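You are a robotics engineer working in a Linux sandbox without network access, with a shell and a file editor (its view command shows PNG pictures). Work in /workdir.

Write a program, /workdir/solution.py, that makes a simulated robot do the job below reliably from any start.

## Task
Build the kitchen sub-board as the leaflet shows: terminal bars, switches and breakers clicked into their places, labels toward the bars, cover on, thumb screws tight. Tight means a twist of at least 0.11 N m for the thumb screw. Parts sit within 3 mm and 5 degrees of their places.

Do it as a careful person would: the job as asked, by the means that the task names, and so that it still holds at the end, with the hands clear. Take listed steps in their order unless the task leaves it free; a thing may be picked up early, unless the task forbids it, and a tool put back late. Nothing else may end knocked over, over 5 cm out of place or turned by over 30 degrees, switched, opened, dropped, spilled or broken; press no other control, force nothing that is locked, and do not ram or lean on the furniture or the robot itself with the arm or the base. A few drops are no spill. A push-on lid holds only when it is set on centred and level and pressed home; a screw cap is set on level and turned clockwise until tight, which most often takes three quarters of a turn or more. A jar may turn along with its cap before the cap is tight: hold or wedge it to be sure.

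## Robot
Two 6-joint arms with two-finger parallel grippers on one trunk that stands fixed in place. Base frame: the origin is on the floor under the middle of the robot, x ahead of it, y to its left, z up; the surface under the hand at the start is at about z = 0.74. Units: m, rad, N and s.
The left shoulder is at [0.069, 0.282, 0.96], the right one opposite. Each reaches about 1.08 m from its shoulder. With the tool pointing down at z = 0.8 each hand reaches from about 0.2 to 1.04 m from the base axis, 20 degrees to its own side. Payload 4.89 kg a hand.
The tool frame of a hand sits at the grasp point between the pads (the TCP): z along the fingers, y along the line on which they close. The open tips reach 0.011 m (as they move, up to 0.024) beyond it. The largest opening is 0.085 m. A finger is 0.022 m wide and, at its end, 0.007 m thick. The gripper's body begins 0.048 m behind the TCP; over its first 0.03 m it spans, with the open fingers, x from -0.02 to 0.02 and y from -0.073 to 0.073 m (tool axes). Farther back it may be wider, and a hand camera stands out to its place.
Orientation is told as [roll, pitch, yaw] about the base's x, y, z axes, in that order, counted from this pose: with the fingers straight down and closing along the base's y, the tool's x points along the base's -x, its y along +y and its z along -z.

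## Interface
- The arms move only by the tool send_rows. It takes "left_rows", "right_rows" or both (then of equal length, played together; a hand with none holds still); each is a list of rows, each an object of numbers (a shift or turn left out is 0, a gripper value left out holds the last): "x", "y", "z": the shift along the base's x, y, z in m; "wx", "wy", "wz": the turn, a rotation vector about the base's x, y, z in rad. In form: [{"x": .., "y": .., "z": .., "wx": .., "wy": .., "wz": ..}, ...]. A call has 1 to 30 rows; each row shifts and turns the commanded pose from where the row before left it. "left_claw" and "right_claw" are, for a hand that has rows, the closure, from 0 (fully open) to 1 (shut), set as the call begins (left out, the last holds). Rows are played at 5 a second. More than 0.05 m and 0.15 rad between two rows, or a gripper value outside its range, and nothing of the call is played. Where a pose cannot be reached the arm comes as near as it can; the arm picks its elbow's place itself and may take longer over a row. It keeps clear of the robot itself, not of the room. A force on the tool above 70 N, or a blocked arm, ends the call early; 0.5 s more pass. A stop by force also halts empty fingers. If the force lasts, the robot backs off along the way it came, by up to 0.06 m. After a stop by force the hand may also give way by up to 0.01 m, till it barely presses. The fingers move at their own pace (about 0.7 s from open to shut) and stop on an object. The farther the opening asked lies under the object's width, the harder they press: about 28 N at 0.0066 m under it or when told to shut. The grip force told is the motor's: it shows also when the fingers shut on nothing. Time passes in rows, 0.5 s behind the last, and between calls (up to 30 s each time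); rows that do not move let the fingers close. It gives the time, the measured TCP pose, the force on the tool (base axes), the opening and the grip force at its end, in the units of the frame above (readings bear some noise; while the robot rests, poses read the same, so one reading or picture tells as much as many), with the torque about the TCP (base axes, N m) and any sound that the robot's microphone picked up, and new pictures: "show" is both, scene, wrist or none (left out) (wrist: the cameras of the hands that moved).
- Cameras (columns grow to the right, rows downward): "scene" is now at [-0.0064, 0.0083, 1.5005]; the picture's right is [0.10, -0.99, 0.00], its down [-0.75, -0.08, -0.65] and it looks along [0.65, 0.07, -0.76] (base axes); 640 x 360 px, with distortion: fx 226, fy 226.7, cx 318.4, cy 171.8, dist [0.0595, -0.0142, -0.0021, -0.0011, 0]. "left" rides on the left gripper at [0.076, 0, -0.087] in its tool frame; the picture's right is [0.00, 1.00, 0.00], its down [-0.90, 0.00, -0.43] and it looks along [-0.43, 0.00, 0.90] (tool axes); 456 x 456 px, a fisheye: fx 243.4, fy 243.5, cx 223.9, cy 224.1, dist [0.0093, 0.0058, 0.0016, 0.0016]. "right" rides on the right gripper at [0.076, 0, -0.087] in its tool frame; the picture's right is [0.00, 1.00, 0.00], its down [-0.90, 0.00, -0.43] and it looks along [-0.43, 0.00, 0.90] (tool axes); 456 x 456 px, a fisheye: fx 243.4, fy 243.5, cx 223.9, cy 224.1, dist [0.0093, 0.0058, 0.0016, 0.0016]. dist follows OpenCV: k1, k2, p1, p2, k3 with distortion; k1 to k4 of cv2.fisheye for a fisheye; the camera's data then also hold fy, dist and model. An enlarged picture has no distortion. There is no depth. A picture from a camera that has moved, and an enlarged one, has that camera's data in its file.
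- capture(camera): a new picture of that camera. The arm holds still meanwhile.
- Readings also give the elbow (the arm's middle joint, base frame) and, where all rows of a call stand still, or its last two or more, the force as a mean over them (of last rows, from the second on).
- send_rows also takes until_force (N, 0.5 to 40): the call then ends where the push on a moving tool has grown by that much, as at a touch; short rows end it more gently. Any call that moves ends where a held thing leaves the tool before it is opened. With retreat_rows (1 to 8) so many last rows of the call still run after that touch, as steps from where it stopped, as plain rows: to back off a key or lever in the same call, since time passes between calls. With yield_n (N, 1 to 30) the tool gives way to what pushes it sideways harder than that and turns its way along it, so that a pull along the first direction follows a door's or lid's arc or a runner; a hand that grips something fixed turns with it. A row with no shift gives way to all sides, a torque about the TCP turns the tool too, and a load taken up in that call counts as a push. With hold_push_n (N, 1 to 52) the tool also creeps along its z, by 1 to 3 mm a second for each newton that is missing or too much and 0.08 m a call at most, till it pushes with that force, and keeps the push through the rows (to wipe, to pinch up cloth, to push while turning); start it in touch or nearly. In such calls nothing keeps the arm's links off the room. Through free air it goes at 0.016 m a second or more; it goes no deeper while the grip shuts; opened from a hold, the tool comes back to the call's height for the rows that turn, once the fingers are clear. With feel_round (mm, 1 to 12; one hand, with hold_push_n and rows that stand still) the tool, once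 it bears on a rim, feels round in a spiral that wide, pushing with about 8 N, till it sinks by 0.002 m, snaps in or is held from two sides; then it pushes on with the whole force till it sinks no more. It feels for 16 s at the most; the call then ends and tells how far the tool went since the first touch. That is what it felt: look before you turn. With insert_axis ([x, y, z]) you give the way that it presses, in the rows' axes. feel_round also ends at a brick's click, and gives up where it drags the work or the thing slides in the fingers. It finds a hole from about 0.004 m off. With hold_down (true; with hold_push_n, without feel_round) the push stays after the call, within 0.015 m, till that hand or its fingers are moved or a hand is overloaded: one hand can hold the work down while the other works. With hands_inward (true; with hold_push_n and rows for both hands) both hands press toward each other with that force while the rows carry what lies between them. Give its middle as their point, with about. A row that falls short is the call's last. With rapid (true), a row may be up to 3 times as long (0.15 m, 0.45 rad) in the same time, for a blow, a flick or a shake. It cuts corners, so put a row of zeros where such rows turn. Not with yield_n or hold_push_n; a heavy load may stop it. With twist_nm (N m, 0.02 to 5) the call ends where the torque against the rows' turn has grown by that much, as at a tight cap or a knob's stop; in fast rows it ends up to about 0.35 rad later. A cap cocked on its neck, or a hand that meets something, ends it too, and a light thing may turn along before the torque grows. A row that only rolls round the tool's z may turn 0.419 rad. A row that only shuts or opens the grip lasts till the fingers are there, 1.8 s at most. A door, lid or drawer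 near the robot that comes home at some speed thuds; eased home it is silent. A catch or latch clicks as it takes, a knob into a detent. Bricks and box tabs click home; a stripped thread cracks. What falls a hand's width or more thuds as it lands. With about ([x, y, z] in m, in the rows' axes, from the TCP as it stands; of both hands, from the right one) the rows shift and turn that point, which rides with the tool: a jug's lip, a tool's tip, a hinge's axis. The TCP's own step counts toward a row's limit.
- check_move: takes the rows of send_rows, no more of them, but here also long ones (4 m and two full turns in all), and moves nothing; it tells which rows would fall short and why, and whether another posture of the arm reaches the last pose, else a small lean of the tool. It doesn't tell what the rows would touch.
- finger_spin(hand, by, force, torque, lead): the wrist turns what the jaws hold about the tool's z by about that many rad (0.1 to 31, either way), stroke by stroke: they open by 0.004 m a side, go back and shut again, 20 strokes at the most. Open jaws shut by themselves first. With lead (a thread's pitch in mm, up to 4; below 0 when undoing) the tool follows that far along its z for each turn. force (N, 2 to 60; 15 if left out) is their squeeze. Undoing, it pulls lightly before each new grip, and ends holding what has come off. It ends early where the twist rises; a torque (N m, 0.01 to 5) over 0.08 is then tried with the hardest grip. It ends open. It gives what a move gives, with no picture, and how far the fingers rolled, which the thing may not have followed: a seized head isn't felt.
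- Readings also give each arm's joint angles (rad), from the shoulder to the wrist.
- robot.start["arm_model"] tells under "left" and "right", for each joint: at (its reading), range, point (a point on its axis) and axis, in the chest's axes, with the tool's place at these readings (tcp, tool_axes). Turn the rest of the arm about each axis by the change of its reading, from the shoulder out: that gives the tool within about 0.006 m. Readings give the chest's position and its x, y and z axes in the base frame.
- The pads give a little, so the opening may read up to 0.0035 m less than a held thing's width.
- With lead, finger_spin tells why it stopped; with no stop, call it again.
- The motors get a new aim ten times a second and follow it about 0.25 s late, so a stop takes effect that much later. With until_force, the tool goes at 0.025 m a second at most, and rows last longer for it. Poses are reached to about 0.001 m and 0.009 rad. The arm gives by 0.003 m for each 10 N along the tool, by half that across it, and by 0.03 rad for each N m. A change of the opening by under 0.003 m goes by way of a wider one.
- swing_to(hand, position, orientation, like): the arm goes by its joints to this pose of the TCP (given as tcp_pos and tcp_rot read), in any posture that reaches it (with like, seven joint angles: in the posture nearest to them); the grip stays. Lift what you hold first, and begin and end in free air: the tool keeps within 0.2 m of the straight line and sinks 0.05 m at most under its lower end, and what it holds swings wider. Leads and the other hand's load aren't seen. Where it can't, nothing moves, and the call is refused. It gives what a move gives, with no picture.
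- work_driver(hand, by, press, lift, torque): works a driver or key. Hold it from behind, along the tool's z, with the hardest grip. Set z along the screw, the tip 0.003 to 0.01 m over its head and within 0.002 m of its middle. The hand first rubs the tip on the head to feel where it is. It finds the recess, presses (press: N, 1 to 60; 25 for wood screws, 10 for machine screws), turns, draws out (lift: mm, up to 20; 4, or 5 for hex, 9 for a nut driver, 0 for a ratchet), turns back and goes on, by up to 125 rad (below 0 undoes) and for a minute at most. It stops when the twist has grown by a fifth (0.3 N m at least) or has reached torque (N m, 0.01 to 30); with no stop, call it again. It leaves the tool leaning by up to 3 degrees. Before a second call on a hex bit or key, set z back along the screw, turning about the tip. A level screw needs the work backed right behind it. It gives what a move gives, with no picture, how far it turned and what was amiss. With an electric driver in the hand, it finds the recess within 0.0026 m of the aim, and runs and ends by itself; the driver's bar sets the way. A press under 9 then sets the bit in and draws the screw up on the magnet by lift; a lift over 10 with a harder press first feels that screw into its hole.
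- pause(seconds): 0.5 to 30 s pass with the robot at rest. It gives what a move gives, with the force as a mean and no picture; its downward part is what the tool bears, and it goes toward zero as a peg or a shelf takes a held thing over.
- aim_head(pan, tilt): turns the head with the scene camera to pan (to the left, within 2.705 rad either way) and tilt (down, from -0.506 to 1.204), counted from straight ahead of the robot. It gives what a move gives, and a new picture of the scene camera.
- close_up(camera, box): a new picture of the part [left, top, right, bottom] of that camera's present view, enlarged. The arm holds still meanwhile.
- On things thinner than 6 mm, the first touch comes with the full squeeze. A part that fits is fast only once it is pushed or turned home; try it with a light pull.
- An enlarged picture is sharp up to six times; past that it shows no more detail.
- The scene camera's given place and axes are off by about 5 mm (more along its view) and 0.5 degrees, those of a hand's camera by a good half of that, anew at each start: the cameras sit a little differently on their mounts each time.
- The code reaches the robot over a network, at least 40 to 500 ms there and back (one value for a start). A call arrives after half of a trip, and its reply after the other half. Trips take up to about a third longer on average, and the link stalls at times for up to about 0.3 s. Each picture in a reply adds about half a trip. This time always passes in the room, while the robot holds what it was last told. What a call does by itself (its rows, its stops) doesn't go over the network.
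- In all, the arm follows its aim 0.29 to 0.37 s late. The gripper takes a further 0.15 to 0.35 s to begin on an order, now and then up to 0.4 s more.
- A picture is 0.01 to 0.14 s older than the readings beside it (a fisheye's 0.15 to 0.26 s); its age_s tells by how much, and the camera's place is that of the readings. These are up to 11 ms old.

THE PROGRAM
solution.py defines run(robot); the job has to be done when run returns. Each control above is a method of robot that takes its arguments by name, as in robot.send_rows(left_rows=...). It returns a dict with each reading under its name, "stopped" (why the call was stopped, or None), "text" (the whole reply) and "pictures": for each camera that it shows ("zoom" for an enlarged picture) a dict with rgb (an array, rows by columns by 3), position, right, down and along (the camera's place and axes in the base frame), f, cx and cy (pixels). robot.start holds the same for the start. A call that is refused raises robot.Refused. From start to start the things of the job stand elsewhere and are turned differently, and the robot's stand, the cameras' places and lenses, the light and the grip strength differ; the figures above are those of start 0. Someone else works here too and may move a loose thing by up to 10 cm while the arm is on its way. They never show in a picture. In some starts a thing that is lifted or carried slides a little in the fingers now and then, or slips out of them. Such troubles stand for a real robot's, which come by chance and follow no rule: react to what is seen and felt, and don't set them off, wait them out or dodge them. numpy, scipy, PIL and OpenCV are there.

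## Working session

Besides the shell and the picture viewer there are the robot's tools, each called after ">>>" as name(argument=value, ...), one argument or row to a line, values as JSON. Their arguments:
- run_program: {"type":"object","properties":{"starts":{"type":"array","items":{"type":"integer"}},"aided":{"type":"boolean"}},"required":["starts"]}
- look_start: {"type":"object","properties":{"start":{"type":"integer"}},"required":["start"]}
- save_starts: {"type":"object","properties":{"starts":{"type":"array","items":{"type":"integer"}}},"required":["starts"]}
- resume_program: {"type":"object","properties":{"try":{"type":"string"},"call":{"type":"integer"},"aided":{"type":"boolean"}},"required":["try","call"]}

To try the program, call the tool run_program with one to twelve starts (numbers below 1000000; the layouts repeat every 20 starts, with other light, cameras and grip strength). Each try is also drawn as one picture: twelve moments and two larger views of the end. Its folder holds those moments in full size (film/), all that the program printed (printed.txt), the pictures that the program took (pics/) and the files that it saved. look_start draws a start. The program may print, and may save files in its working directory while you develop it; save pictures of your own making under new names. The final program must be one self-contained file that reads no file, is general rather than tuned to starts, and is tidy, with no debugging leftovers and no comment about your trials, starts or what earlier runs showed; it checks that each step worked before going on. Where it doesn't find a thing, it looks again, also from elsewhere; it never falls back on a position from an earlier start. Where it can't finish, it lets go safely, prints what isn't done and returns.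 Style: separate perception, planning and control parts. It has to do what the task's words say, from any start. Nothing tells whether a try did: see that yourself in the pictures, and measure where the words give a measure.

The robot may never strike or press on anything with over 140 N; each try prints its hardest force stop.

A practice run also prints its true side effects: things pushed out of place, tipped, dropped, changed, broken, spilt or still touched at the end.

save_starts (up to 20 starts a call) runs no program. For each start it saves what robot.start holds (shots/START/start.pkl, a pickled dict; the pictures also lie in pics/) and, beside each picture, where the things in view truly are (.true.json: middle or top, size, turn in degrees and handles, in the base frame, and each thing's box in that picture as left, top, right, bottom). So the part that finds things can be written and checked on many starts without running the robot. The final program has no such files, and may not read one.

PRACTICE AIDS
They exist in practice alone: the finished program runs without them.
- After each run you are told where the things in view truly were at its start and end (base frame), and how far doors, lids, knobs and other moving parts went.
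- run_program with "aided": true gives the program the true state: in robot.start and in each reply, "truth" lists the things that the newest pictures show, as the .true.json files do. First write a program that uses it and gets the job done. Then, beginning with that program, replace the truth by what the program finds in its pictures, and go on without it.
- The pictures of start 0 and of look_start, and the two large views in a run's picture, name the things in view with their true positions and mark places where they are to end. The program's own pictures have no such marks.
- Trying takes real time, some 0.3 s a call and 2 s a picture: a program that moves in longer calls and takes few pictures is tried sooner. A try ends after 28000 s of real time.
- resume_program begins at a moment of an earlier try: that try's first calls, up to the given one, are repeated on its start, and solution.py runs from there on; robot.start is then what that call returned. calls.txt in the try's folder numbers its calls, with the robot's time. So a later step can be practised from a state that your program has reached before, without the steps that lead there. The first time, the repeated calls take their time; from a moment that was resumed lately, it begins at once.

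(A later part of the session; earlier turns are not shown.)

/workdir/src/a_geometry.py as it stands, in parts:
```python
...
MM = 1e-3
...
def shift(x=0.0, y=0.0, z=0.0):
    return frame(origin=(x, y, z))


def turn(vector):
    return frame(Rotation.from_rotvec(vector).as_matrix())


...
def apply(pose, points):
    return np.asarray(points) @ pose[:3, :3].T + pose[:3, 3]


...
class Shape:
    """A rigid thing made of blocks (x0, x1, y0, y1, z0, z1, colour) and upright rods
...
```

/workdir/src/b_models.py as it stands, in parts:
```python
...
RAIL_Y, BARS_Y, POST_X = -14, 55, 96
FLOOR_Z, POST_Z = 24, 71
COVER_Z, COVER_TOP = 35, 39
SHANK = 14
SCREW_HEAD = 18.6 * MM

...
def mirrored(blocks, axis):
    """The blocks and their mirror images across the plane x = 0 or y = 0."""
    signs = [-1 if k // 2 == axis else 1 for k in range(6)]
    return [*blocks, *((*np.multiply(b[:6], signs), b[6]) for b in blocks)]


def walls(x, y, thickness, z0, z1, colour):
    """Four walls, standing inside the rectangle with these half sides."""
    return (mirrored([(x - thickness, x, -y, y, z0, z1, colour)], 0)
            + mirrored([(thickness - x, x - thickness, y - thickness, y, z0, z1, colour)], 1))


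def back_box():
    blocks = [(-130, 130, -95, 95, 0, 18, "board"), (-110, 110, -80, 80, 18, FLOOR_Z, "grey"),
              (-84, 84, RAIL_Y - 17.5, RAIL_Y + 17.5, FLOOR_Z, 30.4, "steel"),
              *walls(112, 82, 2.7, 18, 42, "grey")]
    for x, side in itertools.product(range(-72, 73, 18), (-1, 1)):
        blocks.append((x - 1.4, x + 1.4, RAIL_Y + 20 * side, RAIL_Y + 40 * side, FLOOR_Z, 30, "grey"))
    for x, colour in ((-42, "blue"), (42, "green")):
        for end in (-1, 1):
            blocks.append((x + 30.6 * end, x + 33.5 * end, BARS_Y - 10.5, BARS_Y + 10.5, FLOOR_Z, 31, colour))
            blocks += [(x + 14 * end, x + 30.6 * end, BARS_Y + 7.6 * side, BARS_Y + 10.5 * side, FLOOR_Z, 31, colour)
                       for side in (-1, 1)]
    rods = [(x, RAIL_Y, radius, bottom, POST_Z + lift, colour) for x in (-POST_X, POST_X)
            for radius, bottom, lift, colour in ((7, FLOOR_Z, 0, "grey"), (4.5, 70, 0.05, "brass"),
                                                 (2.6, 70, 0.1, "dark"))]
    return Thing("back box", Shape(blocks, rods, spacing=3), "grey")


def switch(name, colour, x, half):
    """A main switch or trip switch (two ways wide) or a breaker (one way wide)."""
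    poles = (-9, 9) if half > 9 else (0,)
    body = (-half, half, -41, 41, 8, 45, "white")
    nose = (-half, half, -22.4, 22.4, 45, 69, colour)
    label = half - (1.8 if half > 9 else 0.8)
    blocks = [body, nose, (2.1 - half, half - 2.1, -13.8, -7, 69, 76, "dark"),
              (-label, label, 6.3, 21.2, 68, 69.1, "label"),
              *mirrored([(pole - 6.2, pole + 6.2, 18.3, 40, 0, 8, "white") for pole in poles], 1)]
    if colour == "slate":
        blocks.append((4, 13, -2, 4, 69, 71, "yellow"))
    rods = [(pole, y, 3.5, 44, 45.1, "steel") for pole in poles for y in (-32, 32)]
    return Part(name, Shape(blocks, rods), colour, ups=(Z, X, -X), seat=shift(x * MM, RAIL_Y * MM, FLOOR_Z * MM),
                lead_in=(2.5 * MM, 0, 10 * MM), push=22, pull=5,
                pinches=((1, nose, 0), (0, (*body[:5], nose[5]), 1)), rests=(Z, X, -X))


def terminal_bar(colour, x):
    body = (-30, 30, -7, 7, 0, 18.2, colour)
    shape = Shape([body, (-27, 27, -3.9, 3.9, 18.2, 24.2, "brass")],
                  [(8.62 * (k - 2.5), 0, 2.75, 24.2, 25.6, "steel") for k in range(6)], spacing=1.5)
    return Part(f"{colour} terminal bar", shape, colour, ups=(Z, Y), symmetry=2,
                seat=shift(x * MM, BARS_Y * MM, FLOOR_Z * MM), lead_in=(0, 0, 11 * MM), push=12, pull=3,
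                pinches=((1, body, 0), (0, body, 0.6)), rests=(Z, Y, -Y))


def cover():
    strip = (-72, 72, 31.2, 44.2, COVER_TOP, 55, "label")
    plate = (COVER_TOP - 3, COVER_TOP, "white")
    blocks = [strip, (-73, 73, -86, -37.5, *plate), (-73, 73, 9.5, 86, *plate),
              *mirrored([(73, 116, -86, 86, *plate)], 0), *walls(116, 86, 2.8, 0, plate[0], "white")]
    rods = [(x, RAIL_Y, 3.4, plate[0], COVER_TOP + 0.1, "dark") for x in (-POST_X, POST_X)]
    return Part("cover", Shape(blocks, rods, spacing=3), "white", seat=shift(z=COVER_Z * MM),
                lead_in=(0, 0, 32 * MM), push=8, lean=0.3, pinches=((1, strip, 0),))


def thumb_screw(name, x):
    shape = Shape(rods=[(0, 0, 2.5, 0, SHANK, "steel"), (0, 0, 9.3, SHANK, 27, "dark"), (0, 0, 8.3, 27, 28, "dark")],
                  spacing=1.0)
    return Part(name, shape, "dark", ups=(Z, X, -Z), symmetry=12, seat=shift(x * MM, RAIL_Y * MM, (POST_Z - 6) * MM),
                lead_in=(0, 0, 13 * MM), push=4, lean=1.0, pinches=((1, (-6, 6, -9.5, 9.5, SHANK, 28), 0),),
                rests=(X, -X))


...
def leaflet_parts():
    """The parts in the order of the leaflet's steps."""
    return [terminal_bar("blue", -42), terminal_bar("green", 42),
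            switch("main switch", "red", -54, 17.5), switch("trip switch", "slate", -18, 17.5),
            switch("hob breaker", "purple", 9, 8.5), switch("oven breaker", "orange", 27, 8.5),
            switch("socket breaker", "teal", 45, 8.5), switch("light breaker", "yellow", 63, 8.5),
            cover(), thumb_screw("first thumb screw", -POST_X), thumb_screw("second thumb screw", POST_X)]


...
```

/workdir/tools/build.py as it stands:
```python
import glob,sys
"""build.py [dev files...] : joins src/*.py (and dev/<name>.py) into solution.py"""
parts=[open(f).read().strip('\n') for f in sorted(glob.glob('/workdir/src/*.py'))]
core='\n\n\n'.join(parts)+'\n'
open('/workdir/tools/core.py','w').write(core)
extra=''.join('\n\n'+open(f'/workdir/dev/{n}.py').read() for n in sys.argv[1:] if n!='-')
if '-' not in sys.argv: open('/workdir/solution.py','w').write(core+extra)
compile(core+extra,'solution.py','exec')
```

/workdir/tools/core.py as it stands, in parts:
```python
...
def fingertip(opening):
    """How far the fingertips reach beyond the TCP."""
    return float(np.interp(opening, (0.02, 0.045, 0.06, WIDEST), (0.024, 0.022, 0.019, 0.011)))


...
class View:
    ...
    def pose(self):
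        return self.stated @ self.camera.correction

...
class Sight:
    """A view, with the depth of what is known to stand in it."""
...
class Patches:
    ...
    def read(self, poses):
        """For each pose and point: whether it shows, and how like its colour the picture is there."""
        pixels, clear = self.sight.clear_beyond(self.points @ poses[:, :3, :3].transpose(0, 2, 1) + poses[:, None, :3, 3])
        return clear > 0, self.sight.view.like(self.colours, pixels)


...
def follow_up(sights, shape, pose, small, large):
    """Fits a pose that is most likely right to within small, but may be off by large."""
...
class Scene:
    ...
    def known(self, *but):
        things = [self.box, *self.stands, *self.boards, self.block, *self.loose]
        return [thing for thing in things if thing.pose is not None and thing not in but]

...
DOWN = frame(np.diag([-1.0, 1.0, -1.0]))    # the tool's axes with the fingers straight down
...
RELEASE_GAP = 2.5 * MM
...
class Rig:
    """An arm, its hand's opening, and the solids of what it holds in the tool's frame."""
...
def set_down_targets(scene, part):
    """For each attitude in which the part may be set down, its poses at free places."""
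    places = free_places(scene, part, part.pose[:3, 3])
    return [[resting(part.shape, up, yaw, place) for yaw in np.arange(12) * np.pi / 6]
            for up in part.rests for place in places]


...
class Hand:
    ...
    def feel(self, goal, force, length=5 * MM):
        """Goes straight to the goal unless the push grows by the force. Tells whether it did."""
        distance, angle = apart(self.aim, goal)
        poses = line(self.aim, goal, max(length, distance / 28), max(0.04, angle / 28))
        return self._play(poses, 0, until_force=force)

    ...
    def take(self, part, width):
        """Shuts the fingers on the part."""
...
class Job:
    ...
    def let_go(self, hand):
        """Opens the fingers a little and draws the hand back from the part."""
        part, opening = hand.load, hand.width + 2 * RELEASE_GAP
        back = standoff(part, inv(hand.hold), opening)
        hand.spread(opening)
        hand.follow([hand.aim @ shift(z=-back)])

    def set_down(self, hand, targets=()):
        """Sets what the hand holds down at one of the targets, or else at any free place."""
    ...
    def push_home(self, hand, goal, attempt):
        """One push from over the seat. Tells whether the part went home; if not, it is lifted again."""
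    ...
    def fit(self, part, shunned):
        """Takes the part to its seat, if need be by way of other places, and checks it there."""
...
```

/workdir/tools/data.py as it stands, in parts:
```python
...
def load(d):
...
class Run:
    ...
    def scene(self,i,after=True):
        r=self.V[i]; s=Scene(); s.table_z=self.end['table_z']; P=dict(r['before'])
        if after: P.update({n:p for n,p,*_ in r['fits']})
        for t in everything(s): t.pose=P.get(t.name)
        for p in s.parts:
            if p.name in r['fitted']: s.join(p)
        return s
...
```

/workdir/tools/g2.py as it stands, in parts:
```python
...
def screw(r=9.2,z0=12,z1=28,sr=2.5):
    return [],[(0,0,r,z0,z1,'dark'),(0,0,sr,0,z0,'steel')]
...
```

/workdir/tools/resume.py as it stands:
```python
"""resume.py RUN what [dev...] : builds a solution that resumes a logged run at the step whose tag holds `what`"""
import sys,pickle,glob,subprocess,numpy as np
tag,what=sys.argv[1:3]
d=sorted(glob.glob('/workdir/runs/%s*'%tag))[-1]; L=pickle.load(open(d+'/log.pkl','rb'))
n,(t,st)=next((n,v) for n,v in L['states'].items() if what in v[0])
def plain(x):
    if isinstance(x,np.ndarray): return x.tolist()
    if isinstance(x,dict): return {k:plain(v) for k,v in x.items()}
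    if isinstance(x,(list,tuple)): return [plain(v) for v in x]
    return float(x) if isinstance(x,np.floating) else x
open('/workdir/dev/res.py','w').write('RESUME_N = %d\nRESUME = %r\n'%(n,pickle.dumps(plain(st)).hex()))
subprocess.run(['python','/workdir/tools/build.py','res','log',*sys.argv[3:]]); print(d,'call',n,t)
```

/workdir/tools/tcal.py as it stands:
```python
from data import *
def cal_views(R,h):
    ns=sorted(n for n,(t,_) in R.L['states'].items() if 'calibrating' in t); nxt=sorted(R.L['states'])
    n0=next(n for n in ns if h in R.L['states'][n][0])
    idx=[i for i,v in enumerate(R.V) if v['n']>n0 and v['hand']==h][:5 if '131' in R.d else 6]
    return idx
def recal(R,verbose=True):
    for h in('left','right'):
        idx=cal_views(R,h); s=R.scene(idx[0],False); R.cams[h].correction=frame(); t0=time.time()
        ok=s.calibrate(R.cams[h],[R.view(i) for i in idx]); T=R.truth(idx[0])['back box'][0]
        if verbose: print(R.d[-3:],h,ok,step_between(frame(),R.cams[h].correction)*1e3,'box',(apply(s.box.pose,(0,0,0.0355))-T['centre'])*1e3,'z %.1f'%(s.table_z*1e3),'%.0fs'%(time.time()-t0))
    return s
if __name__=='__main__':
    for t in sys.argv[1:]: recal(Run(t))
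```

```bash
cd /workdir && python - <<'E'
import re
p='src/b_models.py'; s=open(p).read()
def rep(a,b):
    global s
    assert s.count(a)==1,(a,s.count(a)); s=s.replace(a,b)
rep('''FLOOR_Z, POST_Z = 24, 71
COVER_Z, COVER_TOP = 35, 39
SHANK = 14
SCREW_HEAD = 18.6 * MM''','''FLOOR_Z, POST_Z = 24, 70.7
COVER_Z, COVER_TOP = 35, 38.3
SHANK = 14.6
SCREW_HEAD = 18.3 * MM''')
rep('''(-84, 84, RAIL_Y - 17.5, RAIL_Y + 17.5, FLOOR_Z, 30.4, "steel"),
              *walls(112, 82, 2.7, 18, 42, "grey")]''','''(-84, 84, RAIL_Y - 17.6, RAIL_Y + 17.6, FLOOR_Z, 29.8, "steel"),
              *walls(112, 82, 2.6, 18, 41, "grey")]''')
rep('(x - 1.4, x + 1.4, RAIL_Y + 20 * side','(x - 1.6, x + 1.6, RAIL_Y + 20 * side')
rep('''            blocks.append((x + 30.6 * end, x + 33.5 * end, BARS_Y - 10.5, BARS_Y + 10.5, FLOOR_Z, 31, colour))
            blocks += [(x + 14 * end, x + 30.6 * end, BARS_Y + 7.6 * side, BARS_Y + 10.5 * side, FLOOR_Z, 31, colour)
                       for side in (-1, 1)]''','''            blocks.append((x + 30.6 * end, x + 33.5 * end, BARS_Y - 10.5, BARS_Y + 10.5, FLOOR_Z, 30.6, colour))
            blocks += [(x + 14 * end, x + 30.6 * end, BARS_Y + 7.6 * side, BARS_Y + 10.5 * side, FLOOR_Z, 30.6, colour)
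                       for side in (-1, 1)]''')
rep('''(4.5, 70, 0.05, "brass"),
                                                 (2.6, 70, 0.1, "dark"))]''','''(4.4, 70, 0.05, "brass"),
                                                 (2.45, 70, 0.1, "dark"))]''')
rep('''    body = (-half, half, -41, 41, 8, 45, "white")
    nose = (-half, half, -22.4, 22.4, 45, 69, colour)
    label = half - (1.8 if half > 9 else 0.8)
    blocks = [body, nose, (2.1 - half, half - 2.1, -13.8, -7, 69, 76, "dark"),
              (-label, label, 6.3, 21.2, 68, 69.1, "label"),
              *mirrored([(pole - 6.2, pole + 6.2, 18.3, 40, 0, 8, "white") for pole in poles], 1)]
    if colour == "slate":
        blocks.append((4, 13, -2, 4, 69, 71, "yellow"))
    rods = [(pole, y, 3.5, 44, 45.1, "steel") for pole in poles for y in (-32, 32)]''','''    body = (-half, half, -40.8, 40.8, 7.4, 44, "white")
    nose = (-half, half, -22.3, 22.3, 44, 68, colour)
    label = half - (1.8 if half > 9 else 0.6)
    blocks = [body, nose, (2.3 - half, half - 2.3, -13.8, -7, 68, 75.5, "dark"),
              (-label, label, 6.1, 21.4, 67, 68.1, "label"),
              *mirrored([(pole - 6.3, pole + 6.3, 18.3, 39.6, 0, 7.4, "white") for pole in poles], 1)]
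    if colour == "slate":
        blocks.append((4, 13, -2, 4, 68, 70.8, "yellow"))
    rods = [(pole, y, 3.6, 43, 44.1, "steel") for pole in poles for y in (-32, 32)]''')
rep('''    body = (-30, 30, -7, 7, 0, 18.2, colour)
    shape = Shape([body, (-27, 27, -3.9, 3.9, 18.2, 24.2, "brass")],
                  [(8.62 * (k - 2.5), 0, 2.75, 24.2, 25.6, "steel") for k in range(6)], spacing=1.5)''','''    body = (-29.8, 29.8, -6.9, 6.9, 0, 18.7, colour)
    shape = Shape([body, (-27, 27, -4, 4, 18.7, 24.9, "brass")],
                  [(8.62 * (k - 2.5), 0, 2.8, 24.9, 25.8, "steel") for k in range(6)], spacing=1.5)''')
rep('(-72, 72, 31.2, 44.2, COVER_TOP, 55, "label")','(-71.8, 71.8, 30.4, 43.7, COVER_TOP, 55, "label")')
rep('''(-73, 73, -86, -37.5, *plate), (-73, 73, 9.5, 86, *plate),
              *mirrored([(73, 116, -86, 86, *plate)], 0)''','''(-72.7, 72.7, -86, -37.4, *plate), (-72.7, 72.7, 9.2, 86, *plate),
              *mirrored([(72.7, 116, -86, 86, *plate)], 0)''')
rep('(x, RAIL_Y, 3.4, plate[0]','(x, RAIL_Y, 3.0, plate[0]')
rep('''    shape = Shape(rods=[(0, 0, 2.5, 0, SHANK, "steel"), (0, 0, 9.3, SHANK, 27, "dark"), (0, 0, 8.3, 27, 28, "dark")],
                  spacing=1.0)''','''    shape = Shape(rods=[(0, 0, 2.5, 0, SHANK, "steel"), (0, 0, 9, SHANK, 27, "dark")], spacing=1.0)''')
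rep('(-6, 6, -9.5, 9.5, SHANK, 28)','(-6, 6, -9.2, 9.2, SHANK, 27)')
rep('''switch("main switch", "red", -54, 17.5), switch("trip switch", "slate", -18, 17.5),
            switch("hob breaker", "purple", 9, 8.5), switch("oven breaker", "orange", 27, 8.5),
            switch("socket breaker", "teal", 45, 8.5), switch("light breaker", "yellow", 63, 8.5),''','''switch("main switch", "red", -54, 17.4), switch("trip switch", "slate", -18, 17.4),
            switch("hob breaker", "purple", 9, 8.4), switch("oven breaker", "orange", 27, 8.4),
            switch("socket breaker", "teal", 45, 8.4), switch("light breaker", "yellow", 63, 8.4),''')
open(p,'w').write(s)
E
python tools/build.py - && cd tools && export OMP_NUM_THREADS=1 OPENBLAS_NUM_THREADS=1 && time python ba.py 131 205 216 2>&1 | tail -50; grep -h "thumb\|cover" -m6 ../shots/*/pics/*scene.true.json | head -3; python - <<'E'
import json,glob
f=sorted(glob.glob('/workdir/shots/*/pics/*scene.true.json'))[0]
for t in (lambda d:d if isinstance(d,list) else d.get('things'))(json.load(open(f))): print(t.get('name'),t.get('size'),t.get('centre'),t.get('foot_top_z'))
E
```

```text
282 23
cam change [-0.35 -0.42  0.59 -0.45  1.33 -4.81]
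cam change [-0.2   0.61 -0.19  1.92  0.7   1.52]
cam change [-0.36  0.12  0.22  0.88  1.32 -0.53]
cam change [-1.07  0.55 -0.65  1.47  3.28  1.69]
cam change [ 0.75 -0.46  0.36 -1.56 -1.53 -0.85]
cam change [-0.44 -0.   -0.42 -0.19  1.02  0.89]

back box cx: 96>96.01, 
back box cy: 14>14.02, 
back box r: bra 4.4>4.37, dar 2.45>2.43, gre 7>7.03, 
back box x: boa 130>130.00, col 8.5>8.43, col 11.4>11.58, col 28>27.80, col 56>56.06, col 72.6>72.36, col 75.5>75.48, gre 1.6>1.65, gre 16.4>16.29, gre 19.6>19.64, gre 34.4>34.29, gre 37.6>37.60, gre 52.4>52.25, gre 55.6>55.50, gre 70.4>70.24, gre 73.6>73.50, gre 109.4>109.82, gre 110>108.51, gre 112>112.07, ste 84>84.14, 
back box y: boa 95>95.03, col 44.5>44.49, col 47.4>47.51, col 62.6>62.46, col 65.5>65.55, gre -82>-82.24, gre -79.4>-79.13, gre -54>-53.89, gre -34>-34.23, gre 6>6.21, gre 26>25.96, gre 79.4>78.86, gre 80>82.01, gre 82>82.08, ste -31.6>-31.69, ste 3.6>3.62, 
back box z: 18>18.23, 24>23.80, 29.8>29.53, 30>29.70, 30.6>30.42, 41>40.82, 70>70.35, 71>70.80, 
bar cx: 4.31>4.30, 12.93>12.89, 21.55>21.53, 
bar r: ste 2.8>2.81, 
bar x: bra 27>26.96, col 29.8>29.70, 
bar y: bra 4>4.01, col 6.9>6.87, 
bar z: 0>0.00, 18.7>19.18, 24.9>25.28, 25.8>25.70, 
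br x: dar 6.1>5.95, lab 7.8>8.32, nos 8.4>8.22, whi 6.3>6.49, whi 8.4>8.39, 
cover cx: 96>96.01, 
cover cy: 14>14.04, 
cover r: dar 3>2.96, 
cover x: lab 71.8>71.69, whi 72.7>72.56, whi 113.2>113.15, whi 116>116.21, 
cover y: lab 30.4>30.25, lab 43.7>43.74, whi -86>-86.07, whi -37.4>-37.45, whi 9.2>9.12, whi 86>86.06, 
cover z: 0>0.94, 35>35.36, 35.3>37.63, 38>37.81, 38.3>37.99, 55>54.89, 
screw r: dar 9>8.91, ste 2.5>2.32, 
screw z: -0>0.06, 15>15.59, 27>25.91, 
sw cx: 9>9.00, 
sw x: dar 15.1>15.15, lab 15.6>15.63, nos 17.4>17.44, whi 15.3>15.33, whi 17.4>17.41, 
swbr cy: 32>32.02, 
swbr r: ste 3.6>3.68, 
swbr y: dar -13.8>-13.84, dar -7>-7.09, lab 6.1>6.11, lab 21.4>21.50, nos 22.3>22.34, whi 18.3>18.28, whi 39.6>39.54, whi 40.8>40.81, yel -2>-1.91, yel 4>3.78, 
swbr z: 0>0.28, 7.4>6.83, 43>43.59, 44>43.52, 67>67.48, 68>67.53, 68.1>67.59, 70.8>70.66, 75.5>75.04, {"time_s": 0.0, "things": [{"name": "sub-board back box", "centre": [0.681, 0.075, 0.775], "size": [0.26, 0.19, 0.071], "yaw": 96.0, "tilt": 0, "foot_top_z": [0.74, 0.811], "box": [286, 146, 347, 182]}, {"name": "sub-board cover", "centre": [0.54, 0.423, 0.775], "size": [0.232, 0.172, 0.055], "yaw": 5.0, "tilt": 3, "foot_top_z": [0.74, 0.809], "box": [194, 155, 255, 207]}, {"name": "red main switch", "centre": [0.721, -0.328, 0.787], "size": [0.036, 0.082, 0.076], "yaw": 98.0, "tilt": 0, "foot_top_z": [0.749, 0.825], "box": [401, 150, 417, 172]}, {"name": "grey trip switch", "centre": [0.887, -0.251, 0.76], "size": [0.036, 0.082, 0.076], "yaw": 98.0, "tilt": 90, "foot_top_z": [0.74, 0.78], "box": [378, 130, 397, 145]}, {"name": "purple hob breaker", "centre": [0.591, -0.219, 0.787], "size": [0.018, 0.082, 0.076], "yaw": -92.0, "tilt": 0, "foot_top_z": [0.749, 0.825], "box": [382, 171, 391, 194]}, {"name": "orange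 oven breaker", "centre": [0.734, -0.163, 0.787], "size": [0.018, 0.082, 0.076], "yaw": -92.0, "tilt": 0, "foot_top_z": [0.749, 0.825], "box": [368, 145, 374, 167]}, {"name": "teal socket breaker", "centre": [0.589, -0.281, 0.787], "size": [0.018, 0.082, 0.076], "yaw": -92.0, "tilt": 0, "foot_top_z": [0.749, 0.825], "box": [397, 173, 407, 196]}, {"name": "yellow light breaker", "centre": [0.731, -0.225, 0.787], "size": [0.018, 0.082, 0.076], "yaw": -92.0, "tilt": 0, "foot_top_z": [0.749, 0.825], "box": [381, 147, 389, 168]}, {"name": "blue terminal bar", "centre": [0.863, 0.373, 0.752], "size": [0.06, 0.014, 0.025], "yaw": 20.0, "tilt": 0, "foot_top_z": [0.74, 0.765], "box": [259, 127, 264, 138]}, {"name": "green terminal bar", "centre": [0.825, 0.558, 0.752], "size": [0.06, 0.014, 0.025], "yaw": 63.0, "tilt": 0, "foot_top_z": [0.74, 0.765], "box": [217, 130, 228, 139]}, {"name": "thumb screw", "centre": [0.804, 0.474, 0.763], "size": [0.019, 0.019, 0.028], "yaw": -64.0, "tilt": 0, "foot_top_z": [0.749, 0.777]}, {"name": "thumb screw", "centre": [0.795, 0.437, 0.763], "size": [0.019, 0.019, 0.028], "yaw": -86.0, "tilt": 0, "foot_top_z": [0.749, 0.777]}, {"name": "sub-board parts board", "centre": [0.675, 0.375, 0.753], "size": [0.25, 0.3, 0.027], "yaw": -90.0, "tilt": 0, "foot_top_z": [0.74, 0.767], "box": [221, 136, 284, 190]}, {"name": "sub-board parts board", "centre": [0.661, -0.222, 0.744], "size": [0.25, 0.3, 0.009], "yaw": -92.0, "tilt": 0, "foot_top_z": [0.74, 0.749], "box": [353, 147, 418, 207]}]}
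{"time_s": 0.0, "things": [{"name": "sub-board back box", "centre": [0.609, 0.065, 0.775], "size": [0.26, 0.19, 0.071], "yaw": 26.0, "tilt": 0, "foot_top_z": [0.74, 0.811], "box": [286, 145, 348, 204]}, {"name": "sub-board cover", "centre": [0.546, 0.36, 0.776], "size": [0.232, 0.172, 0.055], "yaw": 97.0, "tilt": 5, "foot_top_z": [0.74, 0.813], "box": [207, 157, 273, 198]}, {"name": "red main switch", "centre": [0.686, -0.41, 0.778], "size": [0.036, 0.082, 0.076], "yaw": 122.0, "tilt": 0, "foot_top_z": [0.74, 0.816], "box": [413, 152, 436, 174]}, {"name": "grey trip switch", "centre": [0.77, -0.419, 0.758], "size": [0.036, 0.082, 0.076], "yaw": -101.0, "tilt": 90, "foot_top_z": [0.74, 0.775], "box": [409, 141, 432, 157]}, {"name": "purple hob breaker", "centre": [0.605, -0.235, 0.787], "size": [0.018, 0.082, 0.076], "yaw": -90.0, "tilt": 0, "foot_top_z": [0.749, 0.825], "box": [382, 163, 392, 185]}, {"name": "orange oven breaker", "centre": [0.745, -0.173, 0.787], "size": [0.018, 0.082, 0.076], "yaw": -90.0, "tilt": 0, "foot_top_z": [0.749, 0.825], "box": [366, 139, 373, 159]}, {"name": "teal socket breaker", "centre": [0.605, -0.297, 0.787], "size": [0.018, 0.082, 0.076], "yaw": -90.0, "tilt": 0, "foot_top_z": [0.749, 0.825], "box": [397, 163, 408, 186]}, {"name": "yellow light breaker", "centre": [0.745, -0.235, 0.787], "size": [0.018, 0.082, 0.076], "yaw": -90.0, "tilt": 0, "foot_top_z": [0.749, 0.825], "box": [379, 140, 387, 160]}, {"name": "blue terminal bar", "centre": [0.932, 0.499, 0.752], "size": [0.06, 0.014, 0.025], "yaw": -31.0, "tilt": 0, "foot_top_z": [0.74, 0.765], "box": [233, 115, 245, 125]}, {"name": "green terminal bar", "centre": [0.681, 0.548, 0.752], "size": [0.06, 0.014, 0.025], "yaw": 125.0, "tilt": 0, "foot_top_z": [0.74, 0.765], "box": [205, 148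, 220, 158]}, {"name": "thumb screw", "centre": [0.874, 0.421, 0.754], "size": [0.019, 0.019, 0.028], "yaw": -20.0, "tilt": 0, "foot_top_z": [0.74, 0.768]}, {"name": "thumb screw", "centre": [0.735, 0.324, 0.763], "size": [0.019, 0.019, 0.028], "yaw": 46.0, "tilt": 0, "foot_top_z": [0.749, 0.777]}, {"name": "sub-board parts board", "centre": [0.675, 0.375, 0.753], "size": [0.25, 0.3, 0.027], "yaw": -90.0, "tilt": 0, "foot_top_z": [0.74, 0.767], "box": [210, 134, 282, 182]}, {"name": "sub-board parts board", "centre": [0.675, -0.235, 0.744], "size": [0.25, 0.3, 0.009], "yaw": -90.0, "tilt": 0, "foot_top_z": [0.74, 0.749], "box": [354, 141, 419, 196]}, {"name": "sub-board leaflet", "centre": [0.97, 0.079, 0.873], "size": [0.42, 0.193, 0.265], "yaw": -87.0, "tilt": 0, "foot_top_z": [0.74, 1.005], "box": [273, 67, 365, 134]}]}
{"time_s": 0.0, "things": [{"name": "sub-board back box", "centre": [0.628, -0.065, 0.775], "size": [0.26, 0.19, 0.071], "yaw": 10.0, "tilt": 0, "foot_top_z": [0.74, 0.811], "box": [291, 149, 356, 214]}, {"name": "sub-board cover", "centre": [0.583, 0.288, 0.776], "size": [0.232, 0.172, 0.055], "yaw": -121.0, "tilt": 4, "foot_top_z": [0.74, 0.811], "box": [178, 161, 265, 228]}, {"name": "red main switch", "centre": [0.809, -0.426, 0.787], "size": [0.036, 0.082, 0.076], "yaw": 88.0, "tilt": 0, "foot_top_z": [0.749, 0.825], "box": [396, 127, 411, 150]}, {"name": "grey trip switch", "centre": [0.717, -0.518, 0.778], "size": [0.036, 0.082, 0.076], "yaw": -19.0, "tilt": 0, "foot_top_z": [0.74, 0.816], "box": [419, 143, 444, 163]}, {"name": "purple hob breaker", "centre": [0.647, -0.335, 0.787], "size": [0.018, 0.082, 0.076], "yaw": -91.0, "tilt": 0, "foot_top_z": [0.749, 0.825], "box": [386, 156, 398, 180]}, {"name": "orange oven breaker", "centre": [0.788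, -0.276, 0.787], "size": [0.018, 0.082, 0.076], "yaw": -91.0, "tilt": 0, "foot_top_z": [0.749, 0.825], "box": [365, 133, 373, 155]}, {"name": "teal socket breaker", "centre": [0.646, -0.397, 0.787], "size": [0.018, 0.082, 0.076], "yaw": -91.0, "tilt": 0, "foot_top_z": [0.749, 0.825], "box": [401, 155, 415, 180]}, {"name": "yellow light breaker", "centre": [0.787, -0.338, 0.787], "size": [0.018, 0.082, 0.076], "yaw": -91.0, "tilt": 0, "foot_top_z": [0.749, 0.825], "box": [379, 132, 389, 154]}, {"name": "blue terminal bar", "centre": [0.826, -0.086, 0.752], "size": [0.06, 0.014, 0.025], "yaw": 80.0, "tilt": 0, "foot_top_z": [0.74, 0.765], "box": [316, 141, 330, 148]}, {"name": "green terminal bar", "centre": [0.858, 0.091, 0.752], "size": [0.06, 0.014, 0.025], "yaw": -102.0, "tilt": 0, "foot_top_z": [0.74, 0.765], "box": [274, 138, 289, 145]}, {"name": "thumb screw", "centre": [0.772, 0.294, 0.763], "size": [0.019, 0.019, 0.028], "yaw": -154.0, "tilt": 0, "foot_top_z": [0.749, 0.777], "box": [227, 152, 233, 158]}, {"name": "thumb screw", "centre": [0.846, 0.438, 0.754], "size": [0.019, 0.019, 0.028], "yaw": 31.0, "tilt": 0, "foot_top_z": [0.74, 0.768], "box": [194, 143, 200, 149]}, {"name": "sub-board parts board", "centre": [0.725, 0.275, 0.753], "size": [0.25, 0.3, 0.027], "yaw": -90.0, "tilt": 0, "foot_top_z": [0.74, 0.767], "box": [198, 140, 269, 199]}, {"name": "sub-board parts board", "centre": [0.717, -0.336, 0.744], "size": [0.25, 0.3, 0.009], "yaw": -91.0, "tilt": 0, "foot_top_z": [0.74, 0.749], "box": [351, 135, 429, 192]}, {"name": "sub-board leaflet", "centre": [1.015, -0.028, 0.873], "size": [0.42, 0.193, 0.265], "yaw": -89.0, "tilt": 0, "foot_top_z": [0.74, 1.005], "box": [255, 57, 354, 136]}]}
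sub-board back box [0.26, 0.19, 0.071] [0.681, 0.075, 0.775] [0.74, 0.811]
sub-board cover [0.232, 0.172, 0.055] [0.54, 0.423, 0.775] [0.74, 0.809]
red main switch [0.036, 0.082, 0.076] [0.721, -0.328, 0.787] [0.749, 0.825]
grey trip switch [0.036, 0.082, 0.076] [0.887, -0.251, 0.76] [0.74, 0.78]
purple hob breaker [0.018, 0.082, 0.076] [0.591, -0.219, 0.787] [0.749, 0.825]
orange oven breaker [0.018, 0.082, 0.076] [0.734, -0.163, 0.787] [0.749, 0.825]
teal socket breaker [0.018, 0.082, 0.076] [0.589, -0.281, 0.787] [0.749, 0.825]
yellow light breaker [0.018, 0.082, 0.076] [0.731, -0.225, 0.787] [0.749, 0.825]
blue terminal bar [0.06, 0.014, 0.025] [0.863, 0.373, 0.752] [0.74, 0.765]
green terminal bar [0.06, 0.014, 0.025] [0.825, 0.558, 0.752] [0.74, 0.765]
thumb screw [0.019, 0.019, 0.028] [0.804, 0.474, 0.763] [0.749, 0.777]
thumb screw [0.019, 0.019, 0.028] [0.795, 0.437, 0.763] [0.749, 0.777]
sub-board parts board [0.25, 0.3, 0.027] [0.675, 0.375, 0.753] [0.74, 0.767]
sub-board parts board [0.25, 0.3, 0.009] [0.661, -0.222, 0.744] [0.74, 0.749]
real	2m15.064s
user	2m11.177s
sys	0m3.784s
```

```bash
cd /workdir && cat > tools/ed.py <<'E'
class F:
    def __init__(s,n):
        import glob
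        s.p=glob.glob('/workdir/src/%s*.py'%n)[0] if len(n)==1 else n; s.s=open(s.p).read()
    def __enter__(s): return s
    def __call__(s,a,b):
        assert s.s.count(a)==1,(a,s.s.count(a)); s.s=s.s.replace(a,b)
    def between(s,a,b,new):
        assert s.s.count(a)==1,(a,s.s.count(a)); i=s.s.index(a); j=s.s.index(b,i+len(a)) if b else len(s.s); s.s=s.s[:i]+new+s.s[j:]
    def __exit__(s,t,*a):
        if t is None: open(s.p,'w').write(s.s)
E
PYTHONPATH=tools python - <<'E'
from ed import F
with F('b') as r:
    r('COVER_Z, COVER_TOP = 35, 38.3','COVER_Z, COVER_TOP = 35, 38')
    r('plate = (COVER_TOP - 3, COVER_TOP','plate = (COVER_TOP - 2, COVER_TOP')
    r('-40.8, 40.8, 7.4, 44,','-40.8, 40.8, 6.8, 43.5,')
    r('-22.3, 22.3, 44, 68,','-22.3, 22.3, 43.5, 67.5,')
    r('-13.8, -7, 68, 75.5,','-13.8, -7, 67.5, 75.2,')
    r('6.1, 21.4, 67, 68.1,','6.1, 21.4, 67, 67.6,')
    r('18.3, 39.6, 0, 7.4,','18.3, 39.6, 0, 6.8,')
    r('-2, 4, 68, 70.8,','-2, 4, 67.5, 70.7,')
    r('3.6, 43, 44.1,','3.6, 43, 43.6,')
    r('0, 18.7, colour','0, 19, colour'); r('-4, 4, 18.7, 24.9,','-4, 4, 19, 25.1,'); r('2.8, 24.9, 25.8,','2.8, 25.1, 25.7,')
    r('''    rests: tuple = (Z,)         # own directions that may point up when it is set down, best first
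''','''    rests: tuple = (Z,)         # own directions that may point up when it is set down, best first
    clicked: bool = False
''')
    r('lead_in=(0, 0, 32 * MM), push=8','lead_in=(0, 0, 25 * MM), push=3')
    r('push=4, lean=1.0','push=3, lean=1.0')
with F('d') as r:
    r('follow_up([Sight(view, [])], part.shape','follow_up([Sight(view, self.known(*self.parts, *self.boards, self.block))], part.shape')
with F('e') as r:
    r('np.arange(-12, 13, 4) * MM','np.arange(-12, 13, 3) * MM')
    r('''    slack = Rig(arm, width + 2 * RELEASE_GAP).slack(poses, obstacles)
''','''    slack = Rig(arm, width + 2 * RELEASE_GAP).slack(poses, obstacles)
    if slack >= 0:
        slack = min(slack, Rig(arm, width).slack([tool], obstacles))
''')
    r('''    queue = []
''','''    costs += 0.4 * to_seat * (tools[:, :2, 0] @ part.lead_in[:2] < 0)   # the camera sees more from the free side
    queue = []
''')
    r('tool = screw.seat @ shift(z=(SHANK + 2) * MM + fingertip(SCREW_HEAD)) @ turn(Z * yaw) @ DOWN',
      'tool = shift(*screw.seat[:2, 3], (COVER_Z + COVER_TOP + 3) * MM + fingertip(SCREW_HEAD)) @ turn(Z * yaw) @ DOWN')
with F('f') as r:
    r('''        if self.load and (self.opening <''','''        for sound in ("snap", "pop"):
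            if self.load and sound in str(reply.get("heard")):
                self.load.clicked = sound == "snap"
        if self.load and (self.opening <''')
with F('g') as r:
    r.between('    def push_home(','    def fit(','''    def push_home(self, hand, goal, attempt):
        """One push from over the seat. Tells whether the part went home; if not, it is lifted again.
        Later attempts push harder and aim at points on a narrow spiral."""
        part = hand.load
        goal = shift(*apply(turn(Z * 2.4 * attempt), X * 0.45 * MM * np.sqrt(attempt))) @ goal
        hand.feel(shift(z=min(part.lead_in[2], hand.aim[2, 3] - goal[2, 3])) @ goal, 4, 2 * MM)
        force = part.push * (1 + 0.07 * attempt)
        hand.feel(shift(z=-(4 + 0.7 * force) * MM) @ goal, force, 0.13 * MM * force)
        height = hand.pose[2, 3] - goal[2, 3]
        if height < 2.5 * MM and not part.pull:
            return True
        if height < (2.5 * MM if part.clicked else 1.2 * MM if attempt > 1 else -np.inf):
            if hand.feel(shift(z=6 * MM) @ hand.aim, part.pull, 1 * MM):
                return True
        hand.feel(shift(z=goal[2, 3] + part.lead_in[2] - hand.aim[2, 3]) @ hand.aim, 7, 2 * MM)
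        return False

''')
    r('for attempt in range(7):','for attempt in range(10):')
    r('''            if hand.load:
                self.set_down(hand)
''','''            if hand.load and hand.feel(shift(z=0.02) @ hand.aim, 7, 2 * MM):
                self.let_go(hand)
            if hand.load:
                self.set_down(hand)
''')
    r('''        hand.take(part, plan.width)
''','''        self.taken_from = part.pose
        hand.take(part, plan.width)
''')
    r('itertools.chain([targets], set_down_targets(scene, part))','itertools.chain([targets], set_down_targets(scene, part), [[self.taken_from]])')
    r('''        self.tight = []
''','''        self.tight, self.taken_from = [], None
''')
E
python tools/resume.py 014_start205 'hob breaker'
```

```text
/workdir/runs/014_start205 call 151 fitting the hob breaker
```

>>> resume_program(
  try="014_start205",
  call=151,
  aided=true,
)

```text
start 205: the program ran to its end; ended at 1670 s after 619 calls; force stops 0; side effects: none; picture: runs/015_start205/film.png
truly, at the start (base frame, m): sub-board back box middle [0.497, -0.001, 0.775], turned 107.0 degrees; sub-board cover middle [0.588, 0.403, 0.776], turned -109.0 degrees; red main switch middle [0.752, -0.46, 0.784], turned 9.0 degrees; grey trip switch middle [0.633, -0.423, 0.787], turned -107.0 degrees; purple hob breaker middle [0.594, -0.307, 0.787], turned -92.0 degrees; orange oven breaker middle [0.736, -0.249, 0.787], turned -92.0 degrees; teal socket breaker middle [0.592, -0.369, 0.787], turned -92.0 degrees; yellow light breaker middle [0.734, -0.311, 0.787], turned -92.0 degrees; blue terminal bar middle [0.752, -0.057, 0.752], turned 172.0 degrees; green terminal bar middle [0.827, 0.416, 0.758], turned -55.0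 degrees; thumb screw middle [0.613, 0.181, 0.754], turned 143.0 degrees; thumb screw middle [0.859, 0.335, 0.754], turned 56.0 degrees; sub-board parts board middle [0.664, -0.309, 0.744], turned -92.0 degrees; sub-board parts board middle [0.642, 0.385, 0.753], turned -109.0 degrees
truly, at the end (base frame, m): sub-board back box middle [0.497, -0.001, 0.775], turned 107.0 degrees; sub-board cover middle [0.497, -0.001, 0.802], turned 107.0 degrees; red main switch middle [0.527, -0.049, 0.802], turned 108.0 degrees; grey trip switch middle [0.516, -0.014, 0.802], turned 108.0 degrees; purple hob breaker middle [0.508, 0.011, 0.802], turned 107.0 degrees; orange oven breaker middle [0.503, 0.029, 0.802], turned 107.0 degrees; teal socket breaker middle [0.497, 0.046, 0.802], turned 107.0 degrees; yellow light breaker middle [0.492, 0.063, 0.802], turned 107.0 degrees; blue terminal bar middle [0.457, -0.058, 0.777], turned -73.0 degrees; green terminal bar middle [0.432, 0.023, 0.777], turned -72.0 degrees; thumb screw middle [0.613, 0.181, 0.754], turned 143.0 degrees; thumb screw middle [0.859, 0.335, 0.754], turned 56.0 degrees; blue hinge carton middle [0.58, -0.83, 0.749], turned 86.0 degrees
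truly, parts that move: brown spares box tuck flap turns from 90 (shut) to 0 (open) degrees: -0 at the start, -0 to -0 on the way, -0 at the end; brown spares box left lid wing turns from 90 (shut) to 0 (open) degrees: 0 at the start, 0 to 0 on the way, 0 at the end; brown spares box lid turns from 90 (shut) to 0 (open) degrees: -0 at the start, -0 to -0 on the way, -0 at the end; brown spares box left back ear turns from 90 (shut) to 0 (open) degrees: 0 at the start, 0 to 0 on the way, 0 at the end
fitting the light breaker: it slipped in the fingers
fitting the light breaker: it slipped in the fingers
fitting the cover: it is not in its seat
fitting the cover: it is not in its seat
fitting the cover: it is not in its seat
fitting the cover: it is not in its seat
fitting the cover: it slipped in the fingers
fitting the cover: the arm fell short
fitting the cover: it is not in its seat
fitting the cover: it is not in its seat
Given up: fitting the cover
Not done: fitting the cover; fitting the first thumb screw; fitting the second thumb screw; tightening the first thumb screw; tightening the second thumb screw
```

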